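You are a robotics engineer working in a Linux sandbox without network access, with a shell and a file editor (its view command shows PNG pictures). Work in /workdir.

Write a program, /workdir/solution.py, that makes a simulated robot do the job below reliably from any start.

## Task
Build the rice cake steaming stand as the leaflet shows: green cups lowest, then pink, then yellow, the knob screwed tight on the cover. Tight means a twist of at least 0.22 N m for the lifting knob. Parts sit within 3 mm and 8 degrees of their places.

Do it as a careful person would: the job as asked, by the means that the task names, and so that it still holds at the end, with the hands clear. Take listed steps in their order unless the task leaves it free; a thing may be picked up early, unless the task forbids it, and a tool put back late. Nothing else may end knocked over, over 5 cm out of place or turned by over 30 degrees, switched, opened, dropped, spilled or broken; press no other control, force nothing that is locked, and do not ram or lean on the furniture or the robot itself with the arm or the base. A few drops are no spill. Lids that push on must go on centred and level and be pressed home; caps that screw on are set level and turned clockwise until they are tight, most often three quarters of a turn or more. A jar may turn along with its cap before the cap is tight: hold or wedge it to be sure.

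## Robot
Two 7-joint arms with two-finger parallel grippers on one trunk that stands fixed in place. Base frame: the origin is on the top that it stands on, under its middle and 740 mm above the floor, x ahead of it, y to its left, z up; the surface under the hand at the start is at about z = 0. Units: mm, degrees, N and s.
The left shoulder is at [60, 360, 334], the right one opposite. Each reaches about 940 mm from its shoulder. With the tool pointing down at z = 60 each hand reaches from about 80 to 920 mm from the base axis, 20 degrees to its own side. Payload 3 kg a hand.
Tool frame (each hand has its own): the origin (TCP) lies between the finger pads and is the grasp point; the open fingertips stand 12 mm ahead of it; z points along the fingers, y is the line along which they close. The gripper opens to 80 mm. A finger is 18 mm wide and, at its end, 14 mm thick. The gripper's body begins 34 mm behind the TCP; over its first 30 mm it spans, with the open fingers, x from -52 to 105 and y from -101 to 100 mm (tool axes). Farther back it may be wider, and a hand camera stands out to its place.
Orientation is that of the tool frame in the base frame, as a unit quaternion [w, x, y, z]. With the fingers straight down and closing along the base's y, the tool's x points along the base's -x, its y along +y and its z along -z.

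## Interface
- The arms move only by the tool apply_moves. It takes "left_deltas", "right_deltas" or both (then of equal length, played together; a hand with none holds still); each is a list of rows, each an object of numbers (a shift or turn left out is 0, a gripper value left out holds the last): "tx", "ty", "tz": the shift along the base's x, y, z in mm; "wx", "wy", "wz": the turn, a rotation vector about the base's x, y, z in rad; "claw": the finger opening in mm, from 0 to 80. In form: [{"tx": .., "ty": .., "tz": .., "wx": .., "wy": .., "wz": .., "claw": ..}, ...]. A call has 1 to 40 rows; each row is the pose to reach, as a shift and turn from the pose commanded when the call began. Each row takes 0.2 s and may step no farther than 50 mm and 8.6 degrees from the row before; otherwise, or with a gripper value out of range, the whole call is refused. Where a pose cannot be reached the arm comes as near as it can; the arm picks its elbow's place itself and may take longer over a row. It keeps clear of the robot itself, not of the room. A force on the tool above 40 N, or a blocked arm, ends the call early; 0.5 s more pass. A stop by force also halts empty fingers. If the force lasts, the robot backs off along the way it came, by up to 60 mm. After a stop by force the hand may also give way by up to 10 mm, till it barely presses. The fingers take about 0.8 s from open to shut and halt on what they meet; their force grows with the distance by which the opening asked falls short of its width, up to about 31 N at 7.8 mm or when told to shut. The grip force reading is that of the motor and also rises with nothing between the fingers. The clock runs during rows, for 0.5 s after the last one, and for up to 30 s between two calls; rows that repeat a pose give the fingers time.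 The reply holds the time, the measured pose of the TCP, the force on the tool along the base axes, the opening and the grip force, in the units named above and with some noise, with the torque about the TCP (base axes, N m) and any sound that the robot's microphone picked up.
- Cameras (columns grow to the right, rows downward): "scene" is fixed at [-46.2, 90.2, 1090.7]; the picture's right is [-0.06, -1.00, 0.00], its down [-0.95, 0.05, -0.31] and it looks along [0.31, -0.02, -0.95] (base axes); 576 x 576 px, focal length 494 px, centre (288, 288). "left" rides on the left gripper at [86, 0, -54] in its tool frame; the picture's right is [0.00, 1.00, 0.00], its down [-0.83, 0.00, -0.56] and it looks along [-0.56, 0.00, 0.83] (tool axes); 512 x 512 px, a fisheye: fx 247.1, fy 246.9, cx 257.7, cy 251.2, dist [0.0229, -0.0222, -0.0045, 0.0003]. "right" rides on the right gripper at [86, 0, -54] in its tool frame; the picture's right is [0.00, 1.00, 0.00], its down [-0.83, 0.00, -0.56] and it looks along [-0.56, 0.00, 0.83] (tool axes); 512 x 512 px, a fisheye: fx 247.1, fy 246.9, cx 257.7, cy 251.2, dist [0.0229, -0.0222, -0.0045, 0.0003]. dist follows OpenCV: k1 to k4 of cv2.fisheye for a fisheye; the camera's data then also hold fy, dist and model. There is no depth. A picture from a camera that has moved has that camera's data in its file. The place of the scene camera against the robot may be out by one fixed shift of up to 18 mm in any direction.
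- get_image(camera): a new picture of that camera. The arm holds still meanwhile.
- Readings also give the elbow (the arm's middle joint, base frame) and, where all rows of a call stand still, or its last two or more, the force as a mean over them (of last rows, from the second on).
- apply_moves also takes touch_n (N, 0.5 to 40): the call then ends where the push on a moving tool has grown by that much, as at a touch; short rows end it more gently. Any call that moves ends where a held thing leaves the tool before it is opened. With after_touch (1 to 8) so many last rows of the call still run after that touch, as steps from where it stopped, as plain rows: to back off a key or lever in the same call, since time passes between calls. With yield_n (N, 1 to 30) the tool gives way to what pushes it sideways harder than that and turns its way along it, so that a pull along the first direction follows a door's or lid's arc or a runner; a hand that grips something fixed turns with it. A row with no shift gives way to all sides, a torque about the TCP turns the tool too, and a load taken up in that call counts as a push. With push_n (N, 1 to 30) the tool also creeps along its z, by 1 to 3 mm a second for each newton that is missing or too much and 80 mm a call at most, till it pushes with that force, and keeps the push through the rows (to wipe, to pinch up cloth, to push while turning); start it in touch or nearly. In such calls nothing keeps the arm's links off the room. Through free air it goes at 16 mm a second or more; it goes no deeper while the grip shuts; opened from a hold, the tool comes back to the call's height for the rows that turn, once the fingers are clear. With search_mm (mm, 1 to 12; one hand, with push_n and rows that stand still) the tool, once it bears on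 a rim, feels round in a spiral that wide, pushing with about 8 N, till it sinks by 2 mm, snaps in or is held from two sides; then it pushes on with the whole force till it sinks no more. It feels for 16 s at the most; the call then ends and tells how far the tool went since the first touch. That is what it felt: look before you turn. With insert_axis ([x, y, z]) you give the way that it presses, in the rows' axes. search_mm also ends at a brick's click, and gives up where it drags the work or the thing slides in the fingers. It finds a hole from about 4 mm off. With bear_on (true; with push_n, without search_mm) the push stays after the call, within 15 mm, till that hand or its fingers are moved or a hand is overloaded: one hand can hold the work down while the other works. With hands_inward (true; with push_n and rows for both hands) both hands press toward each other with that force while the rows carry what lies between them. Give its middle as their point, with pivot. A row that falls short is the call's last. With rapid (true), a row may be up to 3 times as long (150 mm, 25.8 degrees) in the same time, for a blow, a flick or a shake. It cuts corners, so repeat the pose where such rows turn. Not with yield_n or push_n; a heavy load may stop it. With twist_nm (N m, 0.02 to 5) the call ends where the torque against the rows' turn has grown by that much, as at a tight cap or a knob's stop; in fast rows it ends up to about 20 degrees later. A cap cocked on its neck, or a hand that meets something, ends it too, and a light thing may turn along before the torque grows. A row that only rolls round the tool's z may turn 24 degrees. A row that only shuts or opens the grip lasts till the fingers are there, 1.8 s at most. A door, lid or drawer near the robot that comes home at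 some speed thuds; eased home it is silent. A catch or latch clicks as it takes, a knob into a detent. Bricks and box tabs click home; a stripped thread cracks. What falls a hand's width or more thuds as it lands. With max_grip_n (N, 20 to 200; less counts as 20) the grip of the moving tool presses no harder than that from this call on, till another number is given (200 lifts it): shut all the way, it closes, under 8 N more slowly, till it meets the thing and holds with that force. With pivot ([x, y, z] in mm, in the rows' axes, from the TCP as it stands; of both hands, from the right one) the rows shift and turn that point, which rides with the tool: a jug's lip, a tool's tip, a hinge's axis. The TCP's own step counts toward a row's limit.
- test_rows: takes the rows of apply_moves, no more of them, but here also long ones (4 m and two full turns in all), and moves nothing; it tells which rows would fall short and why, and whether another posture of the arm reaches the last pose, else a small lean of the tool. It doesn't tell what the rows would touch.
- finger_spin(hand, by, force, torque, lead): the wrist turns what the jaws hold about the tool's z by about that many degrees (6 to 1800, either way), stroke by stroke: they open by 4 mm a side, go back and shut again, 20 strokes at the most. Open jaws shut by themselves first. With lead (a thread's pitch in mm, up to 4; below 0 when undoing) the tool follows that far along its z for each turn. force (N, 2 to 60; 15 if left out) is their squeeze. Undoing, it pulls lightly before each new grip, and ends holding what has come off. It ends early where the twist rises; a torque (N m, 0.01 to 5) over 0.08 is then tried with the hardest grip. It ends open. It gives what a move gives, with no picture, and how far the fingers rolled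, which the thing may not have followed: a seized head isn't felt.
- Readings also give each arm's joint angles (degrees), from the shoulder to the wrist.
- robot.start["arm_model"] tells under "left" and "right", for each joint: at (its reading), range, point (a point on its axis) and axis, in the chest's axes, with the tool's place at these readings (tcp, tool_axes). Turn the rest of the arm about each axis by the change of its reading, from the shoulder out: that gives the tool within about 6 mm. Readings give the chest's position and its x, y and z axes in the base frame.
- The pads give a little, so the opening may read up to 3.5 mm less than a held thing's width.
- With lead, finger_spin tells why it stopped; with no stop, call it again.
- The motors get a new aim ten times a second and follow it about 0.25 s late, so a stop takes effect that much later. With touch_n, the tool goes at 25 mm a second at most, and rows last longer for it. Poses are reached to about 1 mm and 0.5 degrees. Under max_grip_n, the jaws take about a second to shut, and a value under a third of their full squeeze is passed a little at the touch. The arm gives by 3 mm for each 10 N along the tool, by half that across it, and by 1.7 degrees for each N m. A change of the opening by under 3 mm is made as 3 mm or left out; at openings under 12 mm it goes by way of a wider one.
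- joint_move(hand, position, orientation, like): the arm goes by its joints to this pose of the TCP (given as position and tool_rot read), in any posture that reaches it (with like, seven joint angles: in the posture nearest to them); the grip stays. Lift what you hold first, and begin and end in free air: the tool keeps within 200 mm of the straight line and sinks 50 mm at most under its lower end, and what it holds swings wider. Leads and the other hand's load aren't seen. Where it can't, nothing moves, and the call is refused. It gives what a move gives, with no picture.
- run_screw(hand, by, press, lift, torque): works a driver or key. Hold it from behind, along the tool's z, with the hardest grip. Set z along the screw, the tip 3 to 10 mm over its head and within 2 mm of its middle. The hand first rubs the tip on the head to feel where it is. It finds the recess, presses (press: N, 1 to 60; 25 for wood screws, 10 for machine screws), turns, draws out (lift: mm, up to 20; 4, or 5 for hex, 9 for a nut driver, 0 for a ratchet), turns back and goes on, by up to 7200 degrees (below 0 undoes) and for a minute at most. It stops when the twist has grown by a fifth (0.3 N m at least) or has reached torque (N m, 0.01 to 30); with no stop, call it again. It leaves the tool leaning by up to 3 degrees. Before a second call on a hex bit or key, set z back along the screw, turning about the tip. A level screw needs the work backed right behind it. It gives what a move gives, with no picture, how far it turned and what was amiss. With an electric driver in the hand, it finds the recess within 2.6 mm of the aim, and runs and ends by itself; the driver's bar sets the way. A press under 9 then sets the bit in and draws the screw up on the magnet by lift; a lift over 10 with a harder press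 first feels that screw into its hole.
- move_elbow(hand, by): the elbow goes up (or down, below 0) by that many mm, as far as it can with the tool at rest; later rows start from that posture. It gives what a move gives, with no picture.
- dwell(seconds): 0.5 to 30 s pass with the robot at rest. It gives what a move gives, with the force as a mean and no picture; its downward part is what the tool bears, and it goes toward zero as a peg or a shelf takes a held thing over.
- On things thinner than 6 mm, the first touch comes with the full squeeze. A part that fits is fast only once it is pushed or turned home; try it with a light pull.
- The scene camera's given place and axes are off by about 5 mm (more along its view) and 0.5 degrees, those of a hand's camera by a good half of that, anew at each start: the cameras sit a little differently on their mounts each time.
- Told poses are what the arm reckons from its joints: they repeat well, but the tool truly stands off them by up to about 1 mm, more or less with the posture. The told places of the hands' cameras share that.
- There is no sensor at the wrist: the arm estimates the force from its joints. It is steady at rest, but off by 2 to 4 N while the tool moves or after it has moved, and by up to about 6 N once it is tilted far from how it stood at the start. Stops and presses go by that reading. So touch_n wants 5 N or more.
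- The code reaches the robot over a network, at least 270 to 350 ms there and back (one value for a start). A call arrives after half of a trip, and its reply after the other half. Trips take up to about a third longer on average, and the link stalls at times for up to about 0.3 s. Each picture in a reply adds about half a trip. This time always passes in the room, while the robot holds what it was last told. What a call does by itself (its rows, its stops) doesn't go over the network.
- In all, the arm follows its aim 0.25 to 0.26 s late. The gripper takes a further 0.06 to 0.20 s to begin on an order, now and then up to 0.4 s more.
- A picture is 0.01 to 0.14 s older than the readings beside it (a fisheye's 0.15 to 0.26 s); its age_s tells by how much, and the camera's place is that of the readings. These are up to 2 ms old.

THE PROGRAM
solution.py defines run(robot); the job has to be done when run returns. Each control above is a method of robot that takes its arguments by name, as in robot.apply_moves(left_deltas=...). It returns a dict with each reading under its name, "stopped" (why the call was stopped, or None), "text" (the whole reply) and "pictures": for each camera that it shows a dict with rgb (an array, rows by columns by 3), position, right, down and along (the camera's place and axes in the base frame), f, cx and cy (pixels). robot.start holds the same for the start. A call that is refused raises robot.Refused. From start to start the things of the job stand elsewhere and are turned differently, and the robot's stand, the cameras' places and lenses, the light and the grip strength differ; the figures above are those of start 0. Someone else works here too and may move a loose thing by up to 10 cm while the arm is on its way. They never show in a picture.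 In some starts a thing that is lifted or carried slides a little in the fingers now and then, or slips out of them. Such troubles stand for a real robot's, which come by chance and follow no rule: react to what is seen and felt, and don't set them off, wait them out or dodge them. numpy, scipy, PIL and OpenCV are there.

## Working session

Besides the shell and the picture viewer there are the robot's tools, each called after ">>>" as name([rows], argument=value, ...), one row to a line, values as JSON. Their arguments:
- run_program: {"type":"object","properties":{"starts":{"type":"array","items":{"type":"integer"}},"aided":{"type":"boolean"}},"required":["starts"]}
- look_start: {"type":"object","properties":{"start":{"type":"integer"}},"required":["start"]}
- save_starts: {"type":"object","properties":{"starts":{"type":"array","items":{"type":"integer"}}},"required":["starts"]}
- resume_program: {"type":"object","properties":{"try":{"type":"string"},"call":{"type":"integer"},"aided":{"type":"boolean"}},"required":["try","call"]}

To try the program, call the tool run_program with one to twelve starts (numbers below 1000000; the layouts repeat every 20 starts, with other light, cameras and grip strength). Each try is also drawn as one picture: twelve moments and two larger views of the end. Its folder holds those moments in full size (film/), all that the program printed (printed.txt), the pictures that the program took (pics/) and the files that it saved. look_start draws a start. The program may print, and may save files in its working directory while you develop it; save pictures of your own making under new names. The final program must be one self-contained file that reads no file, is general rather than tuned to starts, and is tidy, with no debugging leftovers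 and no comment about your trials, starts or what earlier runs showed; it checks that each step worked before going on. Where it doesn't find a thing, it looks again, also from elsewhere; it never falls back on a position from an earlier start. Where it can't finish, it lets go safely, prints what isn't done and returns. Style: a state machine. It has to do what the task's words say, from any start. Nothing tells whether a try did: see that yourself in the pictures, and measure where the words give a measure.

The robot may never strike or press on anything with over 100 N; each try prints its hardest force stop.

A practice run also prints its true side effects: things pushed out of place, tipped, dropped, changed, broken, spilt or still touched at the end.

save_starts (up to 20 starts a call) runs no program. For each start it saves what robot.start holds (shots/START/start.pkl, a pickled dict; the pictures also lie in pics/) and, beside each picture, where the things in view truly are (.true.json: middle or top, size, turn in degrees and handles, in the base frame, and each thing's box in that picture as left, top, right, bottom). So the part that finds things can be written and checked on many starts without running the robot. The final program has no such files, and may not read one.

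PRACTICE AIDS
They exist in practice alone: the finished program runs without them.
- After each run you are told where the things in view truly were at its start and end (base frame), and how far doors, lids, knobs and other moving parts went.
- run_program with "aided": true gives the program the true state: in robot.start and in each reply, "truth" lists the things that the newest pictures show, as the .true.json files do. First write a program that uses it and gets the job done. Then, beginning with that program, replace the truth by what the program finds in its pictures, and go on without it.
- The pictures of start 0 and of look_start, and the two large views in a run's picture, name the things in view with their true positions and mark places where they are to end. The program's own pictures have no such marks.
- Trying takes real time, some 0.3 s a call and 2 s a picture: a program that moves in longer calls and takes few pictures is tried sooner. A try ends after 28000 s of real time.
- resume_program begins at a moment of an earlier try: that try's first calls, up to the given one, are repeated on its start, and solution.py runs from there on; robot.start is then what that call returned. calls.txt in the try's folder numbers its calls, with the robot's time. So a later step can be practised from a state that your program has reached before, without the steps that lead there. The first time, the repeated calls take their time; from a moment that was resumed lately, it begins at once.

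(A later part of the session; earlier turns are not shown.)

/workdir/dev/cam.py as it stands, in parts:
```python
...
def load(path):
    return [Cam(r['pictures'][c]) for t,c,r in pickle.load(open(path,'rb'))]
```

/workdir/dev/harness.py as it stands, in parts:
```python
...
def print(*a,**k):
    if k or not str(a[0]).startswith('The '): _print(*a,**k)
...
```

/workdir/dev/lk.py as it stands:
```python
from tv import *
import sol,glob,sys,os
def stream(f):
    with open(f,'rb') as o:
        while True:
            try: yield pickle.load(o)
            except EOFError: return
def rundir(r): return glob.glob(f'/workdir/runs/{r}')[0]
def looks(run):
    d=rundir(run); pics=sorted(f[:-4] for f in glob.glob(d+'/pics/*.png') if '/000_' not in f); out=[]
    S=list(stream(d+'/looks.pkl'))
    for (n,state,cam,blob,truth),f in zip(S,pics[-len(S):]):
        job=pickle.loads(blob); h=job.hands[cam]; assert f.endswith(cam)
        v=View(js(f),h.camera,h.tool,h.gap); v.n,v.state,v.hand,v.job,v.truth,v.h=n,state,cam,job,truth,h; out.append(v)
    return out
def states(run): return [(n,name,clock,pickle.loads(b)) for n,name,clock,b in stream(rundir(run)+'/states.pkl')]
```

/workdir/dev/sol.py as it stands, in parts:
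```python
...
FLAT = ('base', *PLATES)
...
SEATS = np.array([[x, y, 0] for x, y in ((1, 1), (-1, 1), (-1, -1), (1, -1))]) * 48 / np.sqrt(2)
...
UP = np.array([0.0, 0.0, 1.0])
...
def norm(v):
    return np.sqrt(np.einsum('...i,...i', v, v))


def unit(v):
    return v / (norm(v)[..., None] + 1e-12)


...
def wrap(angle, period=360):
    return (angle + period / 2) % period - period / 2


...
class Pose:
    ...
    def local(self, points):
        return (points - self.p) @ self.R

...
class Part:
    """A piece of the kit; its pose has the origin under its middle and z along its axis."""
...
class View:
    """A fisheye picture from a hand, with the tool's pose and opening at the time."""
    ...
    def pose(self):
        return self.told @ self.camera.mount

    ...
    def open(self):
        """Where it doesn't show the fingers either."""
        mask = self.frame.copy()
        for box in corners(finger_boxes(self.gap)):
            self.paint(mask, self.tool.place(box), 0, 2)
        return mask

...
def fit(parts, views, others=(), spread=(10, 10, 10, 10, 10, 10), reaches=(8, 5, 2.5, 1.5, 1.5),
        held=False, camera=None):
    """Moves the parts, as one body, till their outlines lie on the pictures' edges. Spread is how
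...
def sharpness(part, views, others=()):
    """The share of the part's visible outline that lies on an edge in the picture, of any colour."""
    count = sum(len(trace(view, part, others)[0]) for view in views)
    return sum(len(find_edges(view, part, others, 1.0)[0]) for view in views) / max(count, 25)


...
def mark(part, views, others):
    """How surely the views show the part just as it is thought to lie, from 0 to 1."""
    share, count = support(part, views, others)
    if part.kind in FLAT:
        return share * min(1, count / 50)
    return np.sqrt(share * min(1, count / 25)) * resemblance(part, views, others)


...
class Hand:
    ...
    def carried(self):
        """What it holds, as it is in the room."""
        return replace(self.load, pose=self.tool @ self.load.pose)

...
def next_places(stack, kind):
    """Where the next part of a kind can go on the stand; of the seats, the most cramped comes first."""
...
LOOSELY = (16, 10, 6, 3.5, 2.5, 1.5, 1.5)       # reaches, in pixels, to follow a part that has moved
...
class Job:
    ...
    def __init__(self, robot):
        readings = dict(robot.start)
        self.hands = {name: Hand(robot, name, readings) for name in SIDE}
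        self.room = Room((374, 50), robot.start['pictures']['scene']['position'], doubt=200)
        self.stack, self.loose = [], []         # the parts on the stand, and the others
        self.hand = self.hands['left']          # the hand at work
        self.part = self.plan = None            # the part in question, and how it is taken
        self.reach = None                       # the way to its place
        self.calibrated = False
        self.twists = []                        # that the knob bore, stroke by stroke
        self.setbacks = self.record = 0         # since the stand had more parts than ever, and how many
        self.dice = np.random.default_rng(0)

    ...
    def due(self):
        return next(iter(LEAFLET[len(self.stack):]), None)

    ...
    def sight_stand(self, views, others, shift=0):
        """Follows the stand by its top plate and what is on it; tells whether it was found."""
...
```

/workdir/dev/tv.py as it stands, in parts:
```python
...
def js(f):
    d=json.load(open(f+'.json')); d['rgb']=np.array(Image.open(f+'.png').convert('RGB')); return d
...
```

```bash
cd /workdir/dev; cat src/40_vision.py
```

```text
# ---------------------------------------------------------------- pictures

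WOOD = np.array([0.32, -0.34])                  # the board's log red/green and blue/green
CUP_HEM, CUP_TOE, KNOB_ROUND = 2.5, 6.0, 2.0    # radii of rounded edges
CUP_MOUTH, CUP_LINING = 19.35, 16.5             # inner radius, and the top of the steel inside
KNOB_NECK = 8.0                                 # above which the knob widens


class Camera:
    """What has been learnt about a hand's camera: its seat on the mount and its colour cast."""

    def __init__(self):
        self.mount = Pose(np.zeros(3), np.eye(3))
        self.wood = WOOD
        self.brightness = 100.0

    def balance(self, view):
        """Takes the board's wood as the colour reference."""
        sample = view.smooth[60:260, 100:410].reshape(-1, 3)
        chroma = np.log(sample[:, [0, 2]] / sample[:, [1]])
        for radius in (0.13, 0.11, 0.09, 0.08, 0.08):
            near = norm(chroma - self.wood) < radius
            if near.any():
                self.wood = np.median(chroma[near], axis=0)
                self.brightness = np.median(sample[near, 1])


class View:
    """A fisheye picture from a hand, with the tool's pose and opening at the time."""

    def __init__(self, picture, camera, tool, gap):
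        u, _, v = np.linalg.svd(np.array([picture[k] for k in ('right', 'down', 'along')]).T)
        self.told = Pose(np.array(picture['position'], float), u @ v)
        self.focal = np.array([picture['f'], picture['fy']])
        self.centre = np.array([picture['cx'], picture['cy']]) - 0.5
        self.warp = np.r_[picture['dist'][::-1], 1]
        self.rgb = picture['rgb'].astype(np.float32)
        self.camera, self.tool, self.gap = camera, tool, gap
        self.tints = {}

    @property
    def pose(self):
        return self.told @ self.camera.mount

    def project(self, points):
        v = self.pose.local(points)
        off = norm(v[..., :2]) + 1e-9
        angle = np.arctan2(off, v[..., 2])
        scale = angle * np.polyval(self.warp, np.minimum(angle, 1.3) ** 2) / off
        return v[..., :2] * scale[..., None] * self.focal + self.centre

    def rays(self, pixels):
        v = (pixels - self.centre) / self.focal
        angle = off = norm(v) + 1e-9
        for _ in range(4):
            angle = off / np.polyval(self.warp, np.minimum(angle, 1.3) ** 2)
        local = np.concatenate([v * (np.sin(angle) / off)[..., None], np.cos(angle)[..., None]], -1)
        return local @ self.pose.R.T

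    @cached_property
    def smooth(self):
        return cv2.GaussianBlur(self.rgb, (0, 0), 0.7) + 4

    @cached_property
    def light(self):
        """Brightness and two colour differences, in linear light, where blur leaves edges in place."""
        mix = np.array([[0.58, 0.58, 0.58], [1.8, -1.8, 0], [0.7, 0.7, -1.4]], np.float32)
        return cv2.transform((self.rgb + 8) ** 2, mix)

    def contrast(self, lines):
        """The light along lines of pixels, scaled so that steps count in the shade as well."""
        profile = read(self.light, lines)
        return 7.5 * profile / (profile[..., :1].mean(1, keepdims=True) + 1) ** 0.75

    @cached_property
    def frame(self):
        """Where the picture shows neither the lens's rim nor the gripper's body."""
        rows, columns = np.indices(self.rgb.shape[:2])
        mask = (np.hypot(columns - self.centre[0], rows - self.centre[1]) < 258).astype(np.uint8)
        mask[:2] = mask[-2:] = mask[:, :2] = mask[:, -2:] = 0
        edge = np.linspace([19, -103, -33], [19, 103, -33], 15)
        body = np.r_[self.project(self.tool.place(edge)), [[512, 512], [0, 512]]]
        cv2.fillPoly(mask, [body.round().astype(np.int32)], 0)
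        return mask

    @cached_property
    def open(self):
        """Where it doesn't show the fingers either."""
        mask = self.frame.copy()
        for box in corners(finger_boxes(self.gap)):
            self.paint(mask, self.tool.place(box), 0, 2)
        return mask

    def shows(self, points):
        pixels = self.project(points)
        between = np.abs(self.tool.local(points)[:, 1]) < self.gap / 2 - 1
        return np.where(between, read(self.frame, pixels), read(self.open, pixels)) > 0

    def paint(self, mask, points, value, grow=0):
        hull = cv2.convexHull(self.project(points).round().astype(np.int32))
        cv2.fillConvexPoly(mask, hull, value)
        if grow:
            cv2.polylines(mask, [hull], True, value, 2 * grow)

    def cover(self, mask, part, value, grow=0):
        """Paints the part's silhouette into a mask."""
        for radius, low, high in SOLIDS[part.kind]:
            ring = radius * spokes(32)
            points = part.pose.place(np.r_[ring + low * UP, ring + high * UP])
            ahead = unit(self.pose.local(points))[:, 2] > 0.2
            if ahead.sum() > 2:
                self.paint(mask, points[ahead], value, grow)

    def tint(self, name):
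        """How much each pixel looks like a material, from 0 to 1."""
        if not self.tints:
            red, green, blue = np.moveaxis(np.log(self.smooth), -1, 0)
            red, blue = red - green - self.camera.wood[0], blue - green - self.camera.wood[1]
            rosy, pale = (red + blue) * 0.707, (blue - red) * 0.707

            def ramp(value, low, high):
                return np.clip((value - low) / (high - low), 0, 1).astype(np.float32)

            leafy = ramp(-rosy, 0.1, 0.28)
            steel = ramp(pale, 0.24, 0.36) * ramp(np.abs(rosy), 0.2, 0.12)
            shade = self.smooth[..., 1] / self.camera.brightness
            self.tints = {
                'pink': ramp(rosy, 0.03, 0.15), 'green': leafy * ramp(pale, 0.03, 0.12),
                'yellow': leafy * ramp(pale, 0.12, 0.03), 'steel': steel,
                'black': np.maximum(steel * ramp(shade, 1.25, 0.95), ramp(shade, 0.5, 0.3) * ramp(np.abs(rosy), 0.35, 0.25)),
                'wood': ramp(pale, 0.15, 0.07) * ramp(np.abs(rosy + 0.01), 0.15, 0.09)}
        return self.tints[name]


def read(image, pixels):
    """Samples an image at an array of pixel positions."""
    shape = pixels.shape[:-1] + image.shape[2:]
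    if not pixels.size:
        return np.zeros(shape, image.dtype)
    return cv2.remap(image, pixels.astype(np.float32).reshape(len(pixels), -1, 2), None, cv2.INTER_LINEAR).reshape(shape)


def material(part):
    return part.colour or ('black' if part.kind == 'knob' else 'steel')


# ---------------------------------------------------------------- fitting parts to pictures

def outline(part, eye):
    """The edges of a part that an eye could see: points, tangents, outward directions, and
    whether the part's material ends there."""
    eye = part.pose.local(eye)
    found = []

    def add(points, along, outward, ends):
        found.append(np.c_[points, np.broadcast_to(along, points.shape),
                           np.broadcast_to(outward, points.shape), np.full(len(points), ends)])

    def crease(radius, z, facing, count, ends=True, sign=1, centre=0):
        if facing * (eye[2] - z) > 0:
            out = spokes(count)
            add(centre + radius * out + z * UP, np.cross(UP, out), sign * out, ends)

    def rounded(radius, z, facing, fillet, count):
        out = spokes(count)
        core = (radius - fillet) * out + (z - facing * fillet) * UP
        normal = unit(np.cross(np.cross(UP, out), eye - core))
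        normal *= np.sign(((out + facing * UP) * normal).sum(1))[:, None]
        on = ((normal * out).sum(1) > 0) & (normal[:, 2] * facing > 0)
        add((core + fillet * normal)[on], np.cross(UP, out)[on], normal[on], True)

    def flanks(radius, low, high, count, ends=True):
        if norm(eye[:2]) > 1.2 * radius:
            for side in (1, -1):
                out = about_z(bearing(eye) + side * np.degrees(np.arccos(radius / norm(eye[:2]))))[:, 0]
                add(np.linspace(radius * out + low * UP, radius * out + high * UP, count), UP, out, ends)

    def square(half, z, facing):
        if facing * (eye[2] - z) > 0:
            for out in spokes(4) @ about_z(45):
                along = np.cross(UP, out)
                add(half * (out + np.linspace(-0.6, 0.6, 5)[:, None] * along) + z * UP, along, out, False)

    (inner, _, step), (outer, _, top) = SOLIDS[part.kind][:2]
    if part.kind == 'cup':
        rounded(outer, top, 1, 0.5, 48)
        rounded(outer, step, -1, CUP_HEM, 48)
        rounded(inner, 0, -1, CUP_TOE, 36)
        flanks(outer, step + 2, top - 1, 6)
        flanks(inner, CUP_TOE + 1, step - 1, 3)
        if eye[2] - top > 0.25 * norm(eye[:2]):
            crease(CUP_MOUTH, top, 1, 36, False, -1)
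    elif part.kind == 'knob':
        rounded(outer, top, 1, KNOB_ROUND, 40)
        rounded(outer, step, -1, 0.5, 40)
        rounded(inner, 0, -1, 0.5, 24)
        flanks(outer, step + 1, top - KNOB_ROUND, 4)
        flanks(inner, 1, KNOB_NECK, 4)
    elif part.kind == 'base':
        crease(inner, step, 1, 72)
        crease(outer, top, 1, 24, False)
        shoulder = SOLIDS['base'][2][2]
        posts = ROD_HALF * np.sqrt(2) * spokes(4)
        aside = wrap(bearing((posts - eye).T) - bearing(-eye))
        for post in posts[[aside.argmin(), aside.argmax()]]:
            add(np.linspace(post + (top + 6) * UP, post + (shoulder - 6) * UP, 28), UP, unit(post), False)
        if eye[2] - shoulder > 2 * norm(eye[:2]):
            square(ROD_HALF, shoulder - ROD_CHAMFER, 1)
        flanks(3, shoulder + 1, HEIGHT['base'] - 1, 4, False)
        crease(3, HEIGHT['base'], 1, 12, False)
    else:
        for z, facing in ((PLATE, 1), (0, -1)):
            crease(inner, z, facing, 72)
            for seat in SEATS if part.kind == 'tier' else ():
                crease(SEAT_RADIUS, z, facing, 20, sign=-1, centre=seat)
        crease(outer, top, 1, 20, False)
        square(BORE_HALF, top, 1)
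        square(BORE_HALF, 0, -1)
    rows = np.concatenate(found)
    R = part.pose.R.T
    return part.pose.place(rows[:, :3]), rows[:, 3:6] @ R, rows[:, 6:9] @ R, rows[:, 9] > 0


def trace(view, part, others=()):
    """The part's outline as far as the view shows it: points, tangents, pixels, outward
    normals in the picture and whether the material ends there."""
    eye = view.pose.p
    points, along, outward, ends = outline(part, eye)
    pixels, ahead, outside = view.project(np.stack([points, points + along / 4, points + outward / 4]))
    normals = unit((ahead - pixels)[:, ::-1] * [1, -1])
    normals *= np.sign(((outside - pixels) * normals).sum(1))[:, None]
    seen = view.shows(points) & ~part.hides(points, eye, -1.2, True)
    ends = ends & ~part.hides(points, 2 * points - eye, -1.2, True)
    for other in others:
        if other is not part and in_line(eye, other, part):
            seen &= ~other.hides(points + 4 * unit(eye - points), eye, 1.0)
    return points[seen], along[seen], pixels[seen], normals[seen], ends[seen]


def in_line(eye, a, b):
    """Whether two parts may overlap as the eye sees them."""
    ways = np.array([a.middle, b.middle]) - eye
    sizes = np.array([np.hypot(WIDTH[x.kind], HEIGHT[x.kind] / 2) for x in (a, b)])
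    apart = np.arccos(np.clip(unit(ways).prod(0).sum(), -1, 1))
    return apart < np.arcsin(np.minimum(sizes / norm(ways), 1)).sum()


def find_edges(view, part, others, reach):
    """Looks for the picture's edge across each outline point: by the material where the
    reach is long, else by contrast. Gives the points and the planes of sight through the edges."""
    points, along, pixels, normals, ends = trace(view, part, others)
    if len(points) == 0:
        return points, points
    step = 0.5 if reach > 3 else 0.25
    offsets = np.arange(-reach - 2, reach + 2.01, step)
    lines = pixels[:, None] + offsets[:, None] * normals[:, None]
    sideways = (normals[:, ::-1] * [1, -1])[:, None]
    sample = partial(read, view.tint(material(part))) if reach > 3 else view.contrast
    profile = sum(sample(lines + k * sideways) for k in (-1, 0, 1)) / 3
    taps = np.arange(-2, 2.01, step)
    kernel = taps * np.exp(-0.5 * (taps / 0.7) ** 2)
    slope = cv2.filter2D(profile, -1, (kernel / (kernel @ taps))[None], borderType=cv2.BORDER_REPLICATE)
    strength, least = (-slope * ends[:, None], 0.08) if reach > 3 else (norm(slope), 4.0)
    before, here, after = strength[:, :-2], strength[:, 1:-1], strength[:, 2:]
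    peaks = np.where((here >= before) & (here > after) & (here > least), here, 0)
    peaks = peaks * np.exp(-0.5 * (offsets[1:-1] / reach) ** 2) * (np.abs(offsets[1:-1]) <= reach)
    best = np.arange(len(points)), peaks.argmax(1)
    bend = np.minimum(before[best] - 2 * here[best] + after[best], -1e-6)
    shift = offsets[1:-1][best[1]] + step * (before[best] - after[best]) / (2 * bend)
    good = peaks[best] > 0
    sight = view.rays((pixels + shift[:, None] * normals)[good])
    return points[good], unit(np.cross(sight, along[good]))


def fit(parts, views, others=(), spread=(10, 10, 10, 10, 10, 10), reaches=(8, 5, 2.5, 1.5, 1.5),
        held=False, camera=None):
    """Moves the parts, as one body, till their outlines lie on the pictures' edges. Spread is how
    far they may be from where they were thought to be, in shift and turn, along the tool's axes
    for a held part. With a camera, its seat on the mount is found as well."""
    axes = views[0].tool.R if held else np.eye(3)
    stiffness = 1 / np.r_[spread, 10, 10, 10, 1, 1, 1] ** 2
    moved = np.zeros(12)
    for reach in reaches:
        rows, errors, pivot = [np.zeros((0, 12))], [np.zeros(0)], parts[0].middle
        for view, part in itertools.product(views, parts):
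            points, planes = find_edges(view, part, others, reach)
            sight = points - view.pose.p
            planes = planes * (view.focal[0] / norm(sight))[:, None]
            row = np.zeros((len(points), 12))
            row[:, :6] = np.c_[planes @ axes, np.radians(np.cross(points - pivot, planes)) @ axes]
            if camera:
                row[:, 6:] = -np.c_[planes @ view.pose.R, np.radians(np.cross(sight, planes)) @ view.pose.R]
            rows.append(row)
            errors.append((planes * sight).sum(1))
        rows, errors = np.concatenate(rows), np.concatenate(errors)
        change, tolerance = np.zeros(12), max(0.35, reach / 5)
        for scale in (3, 2, 1, 1, 1):
            weight = 1 / (1 + ((errors + rows @ change) / (scale * tolerance)) ** 2) / (4 * tolerance) ** 2
            change = -np.linalg.solve((rows.T * weight) @ rows + np.diag(stiffness),
                                      (rows.T * weight) @ errors + stiffness * moved)
        moved += change
        for part in parts:
            part.pose = Pose(pivot + axes @ change[:3], turn(axes @ change[3:6])) @ (part.pose + -pivot)
        if camera:
            camera.mount = camera.mount @ Pose(change[6:9], turn(change[9:]))


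def support(part, views, others=()):
    """The share of the part's visible outline at which its material does end, and the number
    of outline points that this rests on."""
    marks = []
    for view in views:
        points, _, pixels, normals, ends = trace(view, part, others)
        if ends.any():
            across = np.array([-2.2, -1.2, -0.6, 0.6, 1.4, 2.4])[:, None] * normals[ends, None]
            values = read(view.tint(material(part)), pixels[ends, None] + across)
            marks.append(np.clip(1.8 * (values[:, :3].max(1) - values[:, 3:].min(1)), 0, 1))
    marks = np.concatenate(marks) if marks else np.zeros(0)
    return marks.sum() / max(len(marks), 1), len(marks)


def sharpness(part, views, others=()):
    """The share of the part's visible outline that lies on an edge in the picture, of any colour."""
    count = sum(len(trace(view, part, others)[0]) for view in views)
    return sum(len(find_edges(view, part, others, 1.0)[0]) for view in views) / max(count, 25)


def resemblance(part, views, others=()):
    """How well the part's material fills its silhouette and no more, from 0 to 1."""
    grid = np.mgrid[-1:1:31j, -1:1:31j, 0:1].reshape(3, -1).T
    disc = grid[norm(grid) <= 1] * 1.15 * np.hypot(WIDTH[part.kind], HEIGHT[part.kind] / 2)
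    wrong = area = 1.0
    for view in views:
        eye = view.pose.p
        ways = part.middle + disc @ swing(UP, unit(part.middle - eye)).T - eye
        pixels = view.project(eye + ways)
        expected = silhouette = part.hides(eye + 3 * ways, eye)
        counts = view.shows(eye + ways)
        start, rays = part.pose.local(eye), ways @ part.pose.R
        if part.kind == 'cup' and start[2] > HEIGHT['cup']:
            mouth, lining = (norm((start + rays * (z - start[2]) / (rays[:, 2:] + 1e-9))[:, :2]) < CUP_MOUTH
                             for z in (HEIGHT['cup'], CUP_LINING))
            counts &= ~mouth | lining
            expected = silhouette & ~mouth
        for other in others:
            if other is not part and in_line(eye, other, part):
                counts &= ~other.hides(eye + np.where(silhouette, 1, 3)[:, None] * ways, eye, 1.0)
        wrong += np.abs(read(view.tint(material(part)), pixels) - expected)[counts].sum()
        area += (silhouette & counts).sum()
    return max(0.0, 1 - wrong / area)
```

```bash
cd /workdir/dev; ls ../runs | sed 's/_start.*//' | uniq -c | awk '{printf "%s:%s ",$2,$1}'; echo; cat > /tmp/y.py <<'E'
from lk import *
import collections
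C=collections.Counter()
for f in glob.glob('/workdir/shots/*/pics/*.true.json'):
    d=json.load(open(f)); T=d if isinstance(d,list) else d['things']
    for x in T:
        if 'base' in x['name'] or 'stand' in x['name']: C[(x['name'],x.get('yaw'),tuple(x['size']))]+=1
print(C)
print([k for k in d] if not isinstance(d,list) else 'list')
for r in sorted(glob.glob('/workdir/runs/*/looks.pkl')):
    S=list(stream(r))
    if any(s[4] for s in S): print(r.split('/')[3],len(S),end='; ')
E
PYTHONPATH=.:$PYTHONPATH python3 /tmp/y.py; cat src/45_find.py
```

```text
002:1 003:1 004:1 005:1 006:1 007:1 008:10 009:10 010:3 011:3 012:1 013:5 014:1 015:1 016:1 017:1 018:1 019:1 020:1 021:1 022:1 023:1 024:10 025:1 026:1 027:10 028:1 029:1 030:1 031:10 032:1 033:10 
Counter()
['time_s', 'things']
010_start0 16; 010_start19 16; 010_start2 16; 011_start0 141; 011_start19 115; 011_start2 75; 013_start14 116; 013_start15 142; 013_start19 72; 013_start2 62; 013_start3 88; 017_start19 2; 018_start19 45; 022_start19 6; 023_start19 7; 024_start0 85; 024_start1 67; 024_start2 71; 024_start3 141; 024_start4 159; 024_start5 119; 024_start6 80; 024_start7 41; 024_start8 20; 024_start9 53; 027_start10 99; 027_start11 87; 027_start12 74; 027_start13 82; 027_start14 111; 027_start15 131; 027_start16 92; 027_start17 150; 027_start18 149; 027_start19 78; # ---------------------------------------------------------------- finding things

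CELL = 3.0


def bench_grid(y, half_length):
    xs, ys = np.meshgrid(np.arange(110, 725, CELL), np.arange(y - half_length, y + half_length, CELL))
    return np.stack([xs, ys, 0 * xs], -1)


def from_above(views, grid, images, masks):
    """Lays one image for each view on a level grid; the nearest view counts most. Gives values
    from -1 to 1, and 0 where nothing is seen."""
    total, weights = 0.0, 1e-9
    for view, image, mask in zip(views, images, masks):
        pixels = view.project(grid)
        sight = grid - view.pose.p
        weight = read(mask, pixels) * (sight[..., 2] < -0.3 * norm(sight)) * (400 / norm(sight)) ** 6
        total, weights = total + weight * (2 * read(image, pixels) - 1), weights + weight
    return (total / weights).astype(np.float32)


def find_board(views):
    grid = bench_grid(0, 900) + BOARD_TOP * UP
    bare = [v.open * (sum(v.tint(name) for name in ('black', *COLOURS)) < 0.3) for v in views]
    wood = from_above(views, grid, [v.tint('wood') for v in views], [m.astype(np.uint8) for m in bare])
    size = tuple(int(n) for n in 2 * (BOARD_HALF // CELL) + 1)
    match = cv2.boxFilter(wood, -1, size, borderType=cv2.BORDER_CONSTANT)
    return grid.reshape(-1, 3)[match.argmax(), :2] if match.max() > 0.3 else None


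def best_views(views, point, count):
    """The views that show a point best."""
    def remoteness(view):
        off_centre = norm(view.project(point) - view.centre) / 258
        return norm(point - view.pose.p) * (1 + off_centre ** 4)

    showing = [view for view in views if view.shows(point[None])[0]]
    return sorted(showing, key=remoteness)[:count]


def square_marks(half, z):
    return (about_z(90.0 * np.arange(4)) @ np.linspace([half, -0.8 * half, z], [half, 0.8 * half, z], 8).T
            ).transpose(0, 2, 1).reshape(-1, 3)


def match_marks(view, pose, bright, dark, shift):
    """Shifts and turns a pose in its own plane till some points lie on bright spots of the
    picture, and others on dark ones. Gives the pose and the contrast between them."""
    def shade(marks, trials):
        points = pose.place((trials * [1, 1, 0])[:, None] + marks @ about_z(-trials[:, 2]))
        return np.log(read(view.smooth[..., 1], view.project(points)) + 20).mean(1)

    steps = np.mgrid[-1:1:13j, -1:1:13j, -1:1:13j].reshape(3, -1).T * [shift, shift, 45]
    for trials in (steps, steps / 4, steps / 16):
        contrast = shade(bright, trials) - shade(dark, trials)
        x, y, yaw = trials[contrast.argmax()]
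        pose = pose @ level(x, y, 0, yaw)
    return pose, contrast.max()


def bore_yaw(plate, view):
    """How far the plate's square bore is turned from where it was thought to be."""
    top = HEIGHT[plate.kind]
    pose, _ = match_marks(view, plate.pose, square_marks(BORE_HALF + 0.6, top), square_marks(BORE_HALF - 0.6, top), 2)
    return (plate.pose.inverse() @ pose).yaw


def find_tip(base, view):
    """Where the base stands, as told by the dark chamfers round the rod's end and round its stud."""
    end, top = SOLIDS['base'][3][1:]
    bright = np.r_[square_marks(3.2, end), square_marks(5.6, end - 3)[::2], 1.6 * spokes(16) + top * UP]
    dark = np.r_[square_marks(4.35, end - 1.5), square_marks(4.35, end - 1.5)[::2], 2.75 * spokes(16) + (top - 0.5) * UP]
    return match_marks(view, base.pose, bright, dark, 4)


def resting(kind, colour, R, view, point, floor):
    """A part that rests on the floor, with the given axes, where the view sees the point."""
    part = Part(kind, Pose(np.zeros(3), R), colour)
    rise = floor - part.underside()
    eye = view.pose.p
    spot = part.pose.p if kind in FLAT else part.middle
    seen_at = eye + (point - eye) * (spot[2] + rise + 3 - eye[2]) / (point[2] - eye[2])
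    part.pose += np.r_[seen_at[:2] - spot[:2], rise]
    return part


def mark(part, views, others):
    """How surely the views show the part just as it is thought to lie, from 0 to 1."""
    share, count = support(part, views, others)
    if part.kind in FLAT:
        return share * min(1, count / 50)
    return np.sqrt(share * min(1, count / 25)) * resemblance(part, views, others)


def missing(part, view, others):
    """Whether the view shows plainly that the part is not there."""
    return support(part, [view], others)[1] > 50 and resemblance(part, [view], others) < 0.25


def identify(kind, colour, point, views, others, floors, sure=0.75):
    """Tries a kind of part in the ways that it can lie at a point; gives the best one and its mark."""
    views = best_views(views, point, 3)
    if not views:
        return None, 0

    def rated(part):
        astray = min(abs(part.underside() - floor) for floor in floors)
        return part, mark(part, views, others) * np.clip(1.15 - astray / 30, 0.5, 1)

    def tried(axes, tipping, reaches):
        parts = [resting(kind, colour, R, views[0], point, floor) for R in axes for floor in floors]
        for part in parts:
            fit([part], views, others, (12, 12, 3, tipping, tipping, 20), reaches)
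        return sorted(map(rated, parts), key=lambda result: -result[1])

    yaws = (0, 22, 45, 67) if kind == 'tier' else (0,)
    results = tried(about_z(np.array(yaws)), 10 if kind in PLATES else 1, (12, 8, 5, 3.5, 2.5, 1.5))
    if kind not in FLAT and results[0][1] < sure:
        axes = [about_z(way) @ about_y(tilt) for tilt in (50, 90) for way in range(0, 360, 45)]
        for part, _ in tried(axes + [about_y(180)], 10, (8, 5, 3.5))[:3]:
            fit([part], views, others, (5, 5, 3, 8, 8, 8), (3.5, 2.5, 1.5))
            results.append((part, rated(part)[1] - 0.03))
    return max(results, key=lambda result: result[1])


def levelled(part, floors):
    """Sets a part that stands nearly upright flat on the floor that is nearest to its foot."""
    floor = min(floors, key=lambda floor: abs(part.pose.p[2] - floor))
    if part.pose.tilt < 4 and abs(part.pose.p[2] - floor) < 5:
        part.pose = level(*part.middle[:2], floor, part.pose.yaw)
    return part


def floors_at(point, room, parts, margin):
    """The heights of what a thing near a point may lie on."""
    plates = [part for part in parts if part.kind in FLAT and part.pose.tilt < 4
              and norm(part.pose.p[:2] - point[:2]) < WIDTH[part.kind] + margin + part.pose.p[2] - BOARD_TOP]
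    tops = sorted(part.pose.p[2] + SOLIDS[part.kind][0][2] for part in plates)
    return {*(float(room.floor(point, side * margin)) for side in (-1, 1)), *(top for top in tops[-1:] if top > 20)}


def discover(views, room, known, wanted):
    """Finds parts that the known ones do not account for. Wanted is a list of (kind, colour)."""
    found, wanted = [], list(wanted)
    grid = bench_grid(room.board[1], 660)
    offsets = CELL * np.hypot(*np.mgrid[-32:33, -32:33])
    searches = [('steel', 18, 72, 0.45, [('tier', ''), ('cover', ''), ('base', '')])]
    searches += [(colour, 32, 24, 0.1, [('cup', colour)]) for colour in COLOURS]
    searches += [('black', 24, 15, 0.45, [('knob', '')])]
    for tint, height, radius, least, sorts in searches:
        core, halo = offsets < radius, (offsets > radius + 5) & (offsets < radius + 14)
        kernel = (core / core.sum() - (tint not in COLOURS) * 0.7 * halo / halo.sum()).astype(np.float32)
        masks = [view.open.copy() for view in views]
        tried = np.min([norm((grid - shoulder)[..., :2]) for shoulder in SHOULDER.values()], axis=0) < 125
        for view, mask in zip(views, masks):
            for strip in np.array_split(room.leaflet.reshape(22, 30, 3), 6, axis=1):
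                view.paint(mask, strip.reshape(-1, 3), 0, 8)
        explained = [part for part in known + found if tint not in COLOURS or part.colour == tint]
        for _ in range(12):
            if not any(sort in wanted for sort in sorts):
                break
            for (view, mask), part in itertools.product(zip(views, masks), explained):
                view.cover(mask, part, int(tint == 'black' and part.kind == 'cover'), 3)
            amount = from_above(views, grid + height * UP, [view.tint(tint) for view in views], masks)
            match = np.where(tried, 0, cv2.filter2D(np.where(amount == 0, 0, (amount + 1) / 2), -1, kernel))
            if match.max() < least:
                break
            point = grid.reshape(-1, 3)[match.argmax()] + height * UP
            tried |= norm(grid[..., :2] - point[:2]) < 1.2 * radius
            floors, explained = floors_at(point, room, known, 15), []
            for sort in sorts:
                part, sureness = identify(*sort, point, views, known + found, floors)
                if sureness > {'steel': 0.7, 'black': 0.28}.get(tint, 0.4):
                    explained = [part]
                    if sort in wanted:
                        wanted.remove(sort)
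                        found.append(levelled(part, floors))
                        part.checked = tint == 'steel' or (tint != 'black' and sureness > 0.55 and part.pose.tilt < 5)
                    break
    return found
```

```bash
cd /workdir/dev; cat > /tmp/y.py <<'E'
from lk import *
import collections
C=collections.Counter()
for f in glob.glob('/workdir/shots/*/pics/*.true.json'):
    for x in json.load(open(f))['things']: C[x['name']]+=1
print(C)
for r in sorted(glob.glob('/workdir/runs/02[47]*/looks.pkl')):
    S=list(stream(r)); j=pickle.loads(S[-1][3]); b=j.stack[0].pose.p if j.stack else None
    seq=collections.defaultdict(list)
    for n,st,cam,blob,T in S:
        for x in (T['things'] if isinstance(T,dict) else T or []):
            c=np.array(x['centre'])
            if b is not None and norm(c[:2]-b[:2])<6 and x['tilt']<3 and round(c[2]/2)*2 in(58,102,146,178,180):
                v=(round(wrap(x['yaw'],90)))
                k=int(c[2]+5)//22
                if not seq[k] or seq[k][-1]!=v: seq[k].append(v)
    print(r.split('/')[3],dict(seq), [round(wrap(p.pose.yaw,90),1) for p in j.stack if p.kind in FLAT])
print(T)
E
PYTHONPATH=.:$PYTHONPATH python3 /tmp/y.py | cut -c1-900
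```

```text
Counter({'green cake cup': 960, 'pink cake cup': 960, 'yellow cake cup': 960, 'steaming tier': 720, 'drip cover': 240})
024_start0 {2: [-1, -2, -1, -6], 4: [-1, 0, 1, -4], 6: [2, 3, 1, 2, 1, 2, 1, -5], 8: [4, -1, -6]} [np.float64(-0.5), np.float64(-1.1), np.float64(0.2), np.float64(1.9), np.float64(2.1)]
024_start1 {2: [-2, -1], 4: [2], 6: [2, 1, 0]} [np.float64(1.3), np.float64(-0.5), np.float64(1.4), np.float64(0.3)]
024_start2 {2: [0, -1, 0], 4: [1, 0, 1], 6: [1, -1, 0], 8: [-3, -2]} [np.float64(0.7), np.float64(-1.0), np.float64(0.3), np.float64(-1.1), np.float64(-1.0)]
024_start3 {2: [-1, 0, -1, 0], 4: [0, -1, 0], 6: [1, 2, 3, 2], 8: [-1]} [np.float64(-1.4), np.float64(-1.1), np.float64(-0.3), np.float64(3.6), np.float64(-0.8)]
024_start4 {2: [-3], 4: [-3]} [np.float64(-2.4), np.float64(-2.3), np.float64(-3.2), np.float64(-1.7)]
024_start5 {2: [1, 0, -15], 4: [-1, -16], 6: [0, -1, 0, 1, -14], 8: [-1, -16]} [np.float64(-1.0), np.float64(-0.1), np.float64(-1.0), np.float64(1.6), np.float64(0.1)]
024_start6 {2: [0, 1, 0], 4: [-1, -2], 6: [-1, 0, -1], 8: [-3, -4]} [np.float64(-0.4), np.float64(0.1), np.float64(-0.5), np.float64(-0.9), np.float64(-0.7)]
024_start7 {2: [0, 1, 0], 4: [1, 3]} [np.float64(0.1), np.float64(0.0), np.float64(0.9)]
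024_start8 {} []
024_start9 {2: [-1, -3, -2, -3, -2]} [np.float64(-0.9), np.float64(-2.6)]
027_start10 {2: [0, -1], 4: [1, 0], 6: [1, 0], 8: [-2, -3]} [np.float64(1.5), np.float64(-0.1), np.float64(0.4), np.float64(-0.2), np.float64(-0.3)]
027_start11 {2: [-2, -3], 4: [-1], 6: [0, -1], 8: [3, -4]} [np.float64(2.2), np.float64(-2.0), np.float64(-0.8), np.float64(-0.1), np.float64(1.5)]
027_start12 {2: [1, 0], 4: [1, 0, -1], 6: [2, 1], 8: [0, -1]} [np.float64(1.6), np.float64(0.7), np.float64(0.5), np.float64(1.7), np.float64(0.5)]
027_start13 {2: [1, 0, -2], 4: [0, -3], 6: [-2, -1, -3], 8: [0, -2]} [np.float64(0.7), np.float64(-0.0), np.float64(-0.4), np.float64(-0.9), np.float64(-0.1)]
027_start14 {2: [0, -1, -2], 4: [0, -1, -3], 6: [-2, -1, -2, -3], 8: [0, -2]} [np.float64(0.5), np.float64(-0.2), np.float64(-0.5), np.float64(-1.2), np.float64(0.6)]
027_start15 {2: [-1, -2], 4: [-1, 0, -1], 6: [-1, -2], 8: [0, -1]} [np.float64(0.2), np.float64(-1.1), np.float64(-0.5), np.float64(-1.4), np.float64(-1.5)]
027_start16 {2: [-1], 4: [-1], 6: [-1, 0, -1], 8: [-2, 0]} [np.float64(0.9), np.float64(-0.7), np.float64(-0.9), np.float64(-0.5), np.float64(-1.4)]
027_start17 {2: [0], 4: [-1, 0], 6: [0, -2]} [np.float64(-0.2), np.float64(-0.4), np.float64(-1.4), np.float64(-2.1)]
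027_start18 {2: [1, 2], 4: [0, 1], 6: [-1, -2, -1], 8: [1, 0, 1]} [np.float64(0.5), np.float64(1.9), np.float64(0.6), np.float64(-1.2), np.float64(-0.2)]
027_start19 {2: [-1, 0, -1, 0], 4: [0], 6: [-1, 0, 1], 8: [1, 2]} [np.float64(3.5), np.float64(-0.4), np.float64(-0.1), np.float64(-0.6), np.float64(0.6)]
[{'name': 'steaming tier', 'centre': [304.0, -50.0, 146.0], 'size': [146.0, 146.0, 44.0], 'yaw': -89.0, 'tilt': 0, 'foot_top_z': [124.0, 168.0]}, {'name': 'green cake cup', 'centre': [271.0, -83.0, 42.0], 'size': [44.0, 42.0, 30.0], 'yaw': 27.0, 'tilt': 0, 'foot_top_z': [27.0, 57.0]}, {'name': 'green cake cup', 'centre': [339.0, -83.0, 42.0], 'size': [44.0, 42.0, 30.0], 'yaw': -32.0, 'tilt': 0, 'foot_top_z': [27.0, 57.0]}, {'name': 'green cake cup', 'centre': [270.0, -15.0, 42.0], 'size': [44.0, 42.0, 30.0], 'yaw': 93.0, 'tilt': 0, 'foot_top_z': [27.0, 57.0]}, {'name': 'green cake cup', 'centre': [337.0, -16.0, 42.0], 'size': [44.0, 42.0, 30.0], 'yaw': -102.0, 'tilt': 0, 'foot_top_z': [27.0, 57.0]}, {'name': 'steaming tier', 'centre': [304.0, -50.0, 58.0], 'size': [146.0, 146.0, 44.0], 'yaw': -180.0, 'tilt': 0, 'foot_top_z': [36.0, 80.0]}, {'name': 'pink cake cup', 'centre': [339.0, -83.
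```

```bash
cd /workdir/dev; cat > /tmp/y.py <<'E'
from lk import *
O=[];B=[]
for r in sorted(glob.glob('/workdir/runs/03[13]_start*')):
    S=states(os.path.basename(r)); j=S[-1][3]
    if len(j.stack)<18: continue
    H=[]
    for i,x in enumerate(S[:-2]):
        J=x[3]
        if x[1]=='thread' and S[i+1][1]=='release':
            R=S[i+1][3]; k=len(J.stack)
            H.append(f'[{k} rod {wrap(J.stack[0].pose.yaw,90):.1f} held {wrap(R.hand.carried.pose.yaw,90):.1f} -> {wrap(j.stack[k].pose.yaw,90):.1f}]')
    print(r[-2:],*H)
    for k in (1,6,11):
        t=j.stack[k]
        for c in j.stack[k+1:k+5]:
            p=t.pose.local(c.pose.p); s=SEATS[norm(SEATS[:,:2]-p[:2]).argmin()]; u=unit(s); d=p-s
            O.append((d@u,d@np.cross(UP,u)))
O=np.array(O); print(O.mean(0),O.std(0),np.percentile(norm(O),[50,75,90,99]))
E
PYTHONPATH=.:$PYTHONPATH python3 /tmp/y.py | cut -c1-900
```

```text
20 [1 rod -0.2 held -0.2 -> -0.5] [6 rod -0.2 held -0.1 -> -0.5] [11 rod -0.2 held -0.4 -> -1.4] [16 rod -1.2 held -1.1 -> -2.5]
21 [1 rod -2.0 held -1.9 -> -1.7] [6 rod -1.1 held -1.2 -> -1.2] [11 rod -2.5 held -2.3 -> -1.7] [16 rod -1.1 held -1.2 -> -0.9]
22 [1 rod -0.2 held -0.6 -> 2.6] [6 rod -0.6 held -0.3 -> 0.5] [11 rod -0.2 held -0.2 -> -0.2] [16 rod -0.2 held -0.1 -> -0.2]
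23 [1 rod -0.3 held -0.3 -> -0.1] [6 rod -0.3 held -0.5 -> -0.7] [11 rod -0.3 held -0.0 -> -0.5] [16 rod -0.8 held -0.5 -> -0.9]
25 [1 rod -1.4 held -1.5 -> -1.2] [6 rod -1.4 held -1.4 -> -1.2] [11 rod -1.8 held -1.8 -> -1.1] [16 rod -1.8 held -1.9 -> -2.1]
26 [1 rod -0.4 held -0.3 -> -0.2] [6 rod -3.2 held -3.3 -> -2.3] [11 rod -1.8 held -2.1 -> -2.2] [16 rod -0.8 held -0.8 -> -1.1]
27 [1 rod 0.4 held 0.3 -> -0.9] [6 rod 0.4 held 0.5 -> -0.4] [11 rod -1.0 held -0.9 -> -0.5] [16 rod -0.0 held -0.2 -> -0.3]
28 [1 rod -2.1 held -2.2 -> 5.3] [6 rod 0.7 held 0.5 -> 6.2] [11 rod 0.7 held 1.1 -> 1.1] [16 rod -0.7 held -0.3 -> -0.2]
29 [1 rod -1.3 held -1.4 -> -1.6] [6 rod 0.1 held 0.1 -> 0.5] [11 rod 0.1 held 0.0 -> 0.3] [16 rod 0.1 held -0.1 -> 0.0]
30 [1 rod -2.8 held -2.7 -> 0.5] [6 rod -2.3 held -2.3 -> -0.5] [11 rod -0.4 held -0.6 -> -1.2] [16 rod -1.3 held -1.4 -> -1.3]
32 [1 rod -1.3 held -1.3 -> -0.9] [6 rod 0.1 held 0.4 -> 0.1] [11 rod -0.3 held -0.5 -> 0.3] [16 rod 0.1 held 0.1 -> -0.0]
33 [1 rod -0.9 held -0.8 -> -1.5] [6 rod 1.0 held 0.9 -> -7.1] [11 rod -0.4 held -0.4 -> 0.1] [16 rod -0.4 held -0.8 -> -0.4]
34 [1 rod -0.5 held -0.5 -> -0.3] [6 rod -0.5 held -0.6 -> -0.3] [11 rod 0.0 held 0.1 -> -0.3] [16 rod 0.5 held 0.6 -> -0.1]
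35 [1 rod -1.9 held -1.8 -> -1.6] [6 rod -0.5 held -0.3 -> -1.3] [11 rod -1.5 held -1.2 -> -0.8] [16 rod -0.5 held -0.9 -> -0.1]
36 [1 rod -2.3 held -2.0 -> -2.4] [6 rod 0.1 held 0.4 -> -0.3] [11 rod -3.2 held -3.0 -> 4.9] [16 rod 1.5 held 1.5 -> 1.5]
37 [1 rod -0.7 held -1.0 -> -3.8] [6 rod -0.7 held -0.5 -> -0.0] [11 rod -0.3 held -0.2 -> 0.7] [16 rod 1.2 held 1.4 -> 1.1]
38 [1 rod -1.4 held -1.4 -> -1.4] [6 rod -0.9 held -1.2 -> -1.1] [11 rod -2.3 held -2.3 -> -2.7] [16 rod -1.9 held -1.6 -> -1.8]
[-0.16193434  0.06129703] [0.58107699 0.4978222 ] [0.63909274 0.90808243 1.1975483  1.63194644]
```

```bash
cd /workdir/dev; cat > /tmp/y.py <<'E'
from lk import *
import copy
# joint calibration yaw, and why the seated cup was not counted
Y=[]
for r in sorted(glob.glob('/workdir/runs/03[13]_start*')+glob.glob('/workdir/runs/027_start*')):
    n=os.path.basename(r)
    if not os.path.exists(r+'/looks.pkl'): continue
    S=states(n); J=[x[3] for x in S if x[1]=='survey']
    if not J: continue
    J=J[0]; d=rundir(n); pics=sorted(f[:-4] for f in glob.glob(d+'/pics/*.png') if '/000_' not in f)
    V=[]
    for (k,state,cam,blob,truth),f in zip(stream(d+'/looks.pkl'),pics):
        if state=='calibrate':
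            h=pickle.loads(blob).hands[cam]; V.append(View(js(f),J.hands[cam].camera,h.tool,h.gap))
        if state=='survey': break
    row=[wrap(J.stack[0].pose.yaw,90)]
    for vs in (V[:5],V[5:],V):
        b=replace(J.stack[0]); fit([b],vs,(),(3,3,.5,.1,.1,20),(2.5,1.5,1.5,1.5)); row.append(wrap(b.pose.yaw,90))
    Y.append(row)
Y=np.array(Y); print(len(Y),Y.mean(0).round(2),Y.std(0).round(2),np.abs(Y).max(0).round(2))
for v in looks('033_start33'):
    if v.n in(266,289,312):
        j=v.job; j.sight_stand([v],j.parts); del j.stack[j.top+1:]
        for place in next_places(j.stack,'cup'):
            p=Part('cup',place,'pink',True); fit([p],[v],j.parts,(2,2,5,4,4,5),LOOSELY[2:])
            print(v.n,np.round(place.p),np.round(place.local(p.pose.p),1),round(p.pose.tilt,1),round(sharpness(p,[v],j.parts),2),round(mark(p,[v],j.parts),2),len(j.loose))
E
PYTHONPATH=.:$PYTHONPATH python3 /tmp/y.py | cut -c1-900
```

```text
28 [0.3  0.21 0.28 0.45] [0.69 0.77 0.69 2.04] [1.87 2.3  1.85 5.59]
266 [274.  88.  71.] [1.  0.4 6.6] 1.7 0.88 0.79 10
266 [266.  21.  71.] [-0.4  0.3  0.7] 1.2 0.19 0.0 10
266 [342.  79.  71.] [-0.2  0.8  0.9] 1.1 0.25 0.0 10
266 [333.  12.  71.] [-0.1  0.5 -1.6] 0.4 0.19 0.0 10
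289 [274.  88.  71.] [0.8 0.4 0.5] 1.0 0.36 0.4 11
289 [266.  21.  70.] [-0.3  0.3  0.5] 1.1 0.18 0.0 11
289 [342.  80.  71.] [0.  0.2 1.6] 1.2 0.24 0.0 11
289 [333.  12.  71.] [-0.   0.4 -1.3] 0.4 0.17 0.0 11
312 [274.  88.  71.] [1.4 0.7 1.9] 2.0 0.72 0.55 11
312 [266.  21.  71.] [-0.5  0.3  1.2] 1.3 0.19 0.0 11
312 [342.  80.  71.] [0.1 0.  1.7] 1.0 0.25 0.0 11
312 [333.  12.  71.] [-0.2  0.4 -1.6] 0.4 0.19 0.01 11
```

```bash
cd /workdir/dev; cat > /tmp/y.py <<'E'
from lk import *
import copy
from multiprocessing import Pool
def one(r):
    n=os.path.basename(r); out=[]; L=looks(n)
    for v in L:
        j=v.job
        if v.state=='release' and j.due[0]=='cup':
            place=j.reach.aim; p=Part('cup',place,j.due[1],True); fit([p],[v],j.stack,(2,2,5,4,4,5),LOOSELY[2:]); o=place.local(p.pose.p)
            out.append((n[-2:],v.n,'rel',norm(o[:2]),o[2],p.pose.tilt,sharpness(p,[v],j.stack)))
        if v.state=='audit':
            j.sight_stand([v],j.parts); del j.stack[j.top+1:]
            for place in next_places(j.stack,'cup'):
                p=Part('cup',place,j.due[1],True); fit([p],[v],j.stack,(2,2,5,4,4,5),LOOSELY[2:]); o=place.local(p.pose.p)
                out.append((n[-2:],v.n,'aud',norm(o[:2]),o[2],p.pose.tilt,sharpness(p,[v],j.stack)))
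    S=states(n); J=[x[3] for x in S if x[1]=='survey'][0]; V=[View.__new__(View) for _ in range(0)]
    V=[v for v in L if v.state=='calibrate'][:10]; row=[]
    for v in V: v.camera=J.hands[v.hand].camera
    for vs in (V[:5],V[5:]):
        b=replace(J.stack[0]); fit([b],vs,(),(3,3,.5,.1,.1,20),(2.5,1.5,1.5,1.5)); row.append(wrap(b.pose.yaw,90))
    tips=[wrap(x[3].stack[0].pose.yaw,90) for x in S if x[1]=='thread']
    return out,row+[tips[0],np.mean(tips)]
R=[r for r in sorted(glob.glob('/workdir/runs/03[13]_start*')+glob.glob('/workdir/runs/027_start*')) if os.path.exists(r+'/looks.pkl')]
with Pool(2) as P: res=P.map(one,R)
A=[x for o,_ in res for x in o]; Y=np.array([y for _,y in res])
for k in('rel','aud'):
    a=np.array([x[3:] for x in A if x[2]==k]); print(k,len(a)); print(np.percentile(a,[0,1,5,50,95,99,100],axis=0).round(2).T)
for x in A:
    if x[3]>3 or abs(x[4])>4.5 or x[5]>6 or x[6]<.5: print(x[:3],np.round(x[3:],2))
print(Y.mean(0).round(2),Y.std(0).round(2)); print(np.corrcoef(Y.T).round(2))
for w in([1,1,0,0],[1,1,.5,0],[1,1,1,0],[1,1,0,1]): e=Y@w/sum(w); print(w,e.mean().round(2),e.std().round(2),np.abs(e).max().round(2))
E
time OMP_NUM_THREADS=1 PYTHONPATH=.:$PYTHONPATH python3 /tmp/y.py | cut -c1-900
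```

```text
rel 335
[[ 0.07  0.09  0.21  0.95  2.17  2.47  2.67]
 [-2.83 -2.19 -1.77 -1.04 -0.44  0.36  0.83]
 [ 0.09  0.29  0.5   0.94  2.19  2.39  2.94]
 [ 0.33  0.49  0.73  0.91  0.96  0.98  0.99]]
aud 328
[[ 0.    0.05  0.15  0.63  1.42  1.69  1.91]
 [-3.9  -3.09 -2.12 -0.7   0.32  0.81  2.32]
 [ 0.03  0.08  0.19  0.7   1.87  2.6   3.37]
 [ 0.7   0.75  0.82  0.94  0.99  1.    1.  ]]
('30', 244, 'rel') [0.22 0.83 1.21 0.35]
('33', 249, 'rel') [0.65 0.43 0.53 0.33]
('36', 339, 'rel') [ 2.67 -1.46  1.7   0.48]
('36', 359, 'rel') [1.82 0.57 0.34 0.44]
[ 0.21  0.28 -0.92 -0.6 ] [0.77 0.69 0.89 0.6 ]
[[ 1.   -0.02  0.24  0.09]
 [-0.02  1.    0.24  0.3 ]
 [ 0.24  0.24  1.    0.57]
 [ 0.09  0.3   0.57  1.  ]]
[1, 1, 0, 0] 0.24 0.51 1.19
[1, 1, 0.5, 0] 0.01 0.5 1.07
[1, 1, 1, 0] -0.14 0.52 1.07
[1, 1, 0, 1] -0.04 0.44 0.86
real	0m42.872s
user	0m54.914s
sys	0m4.337s
```

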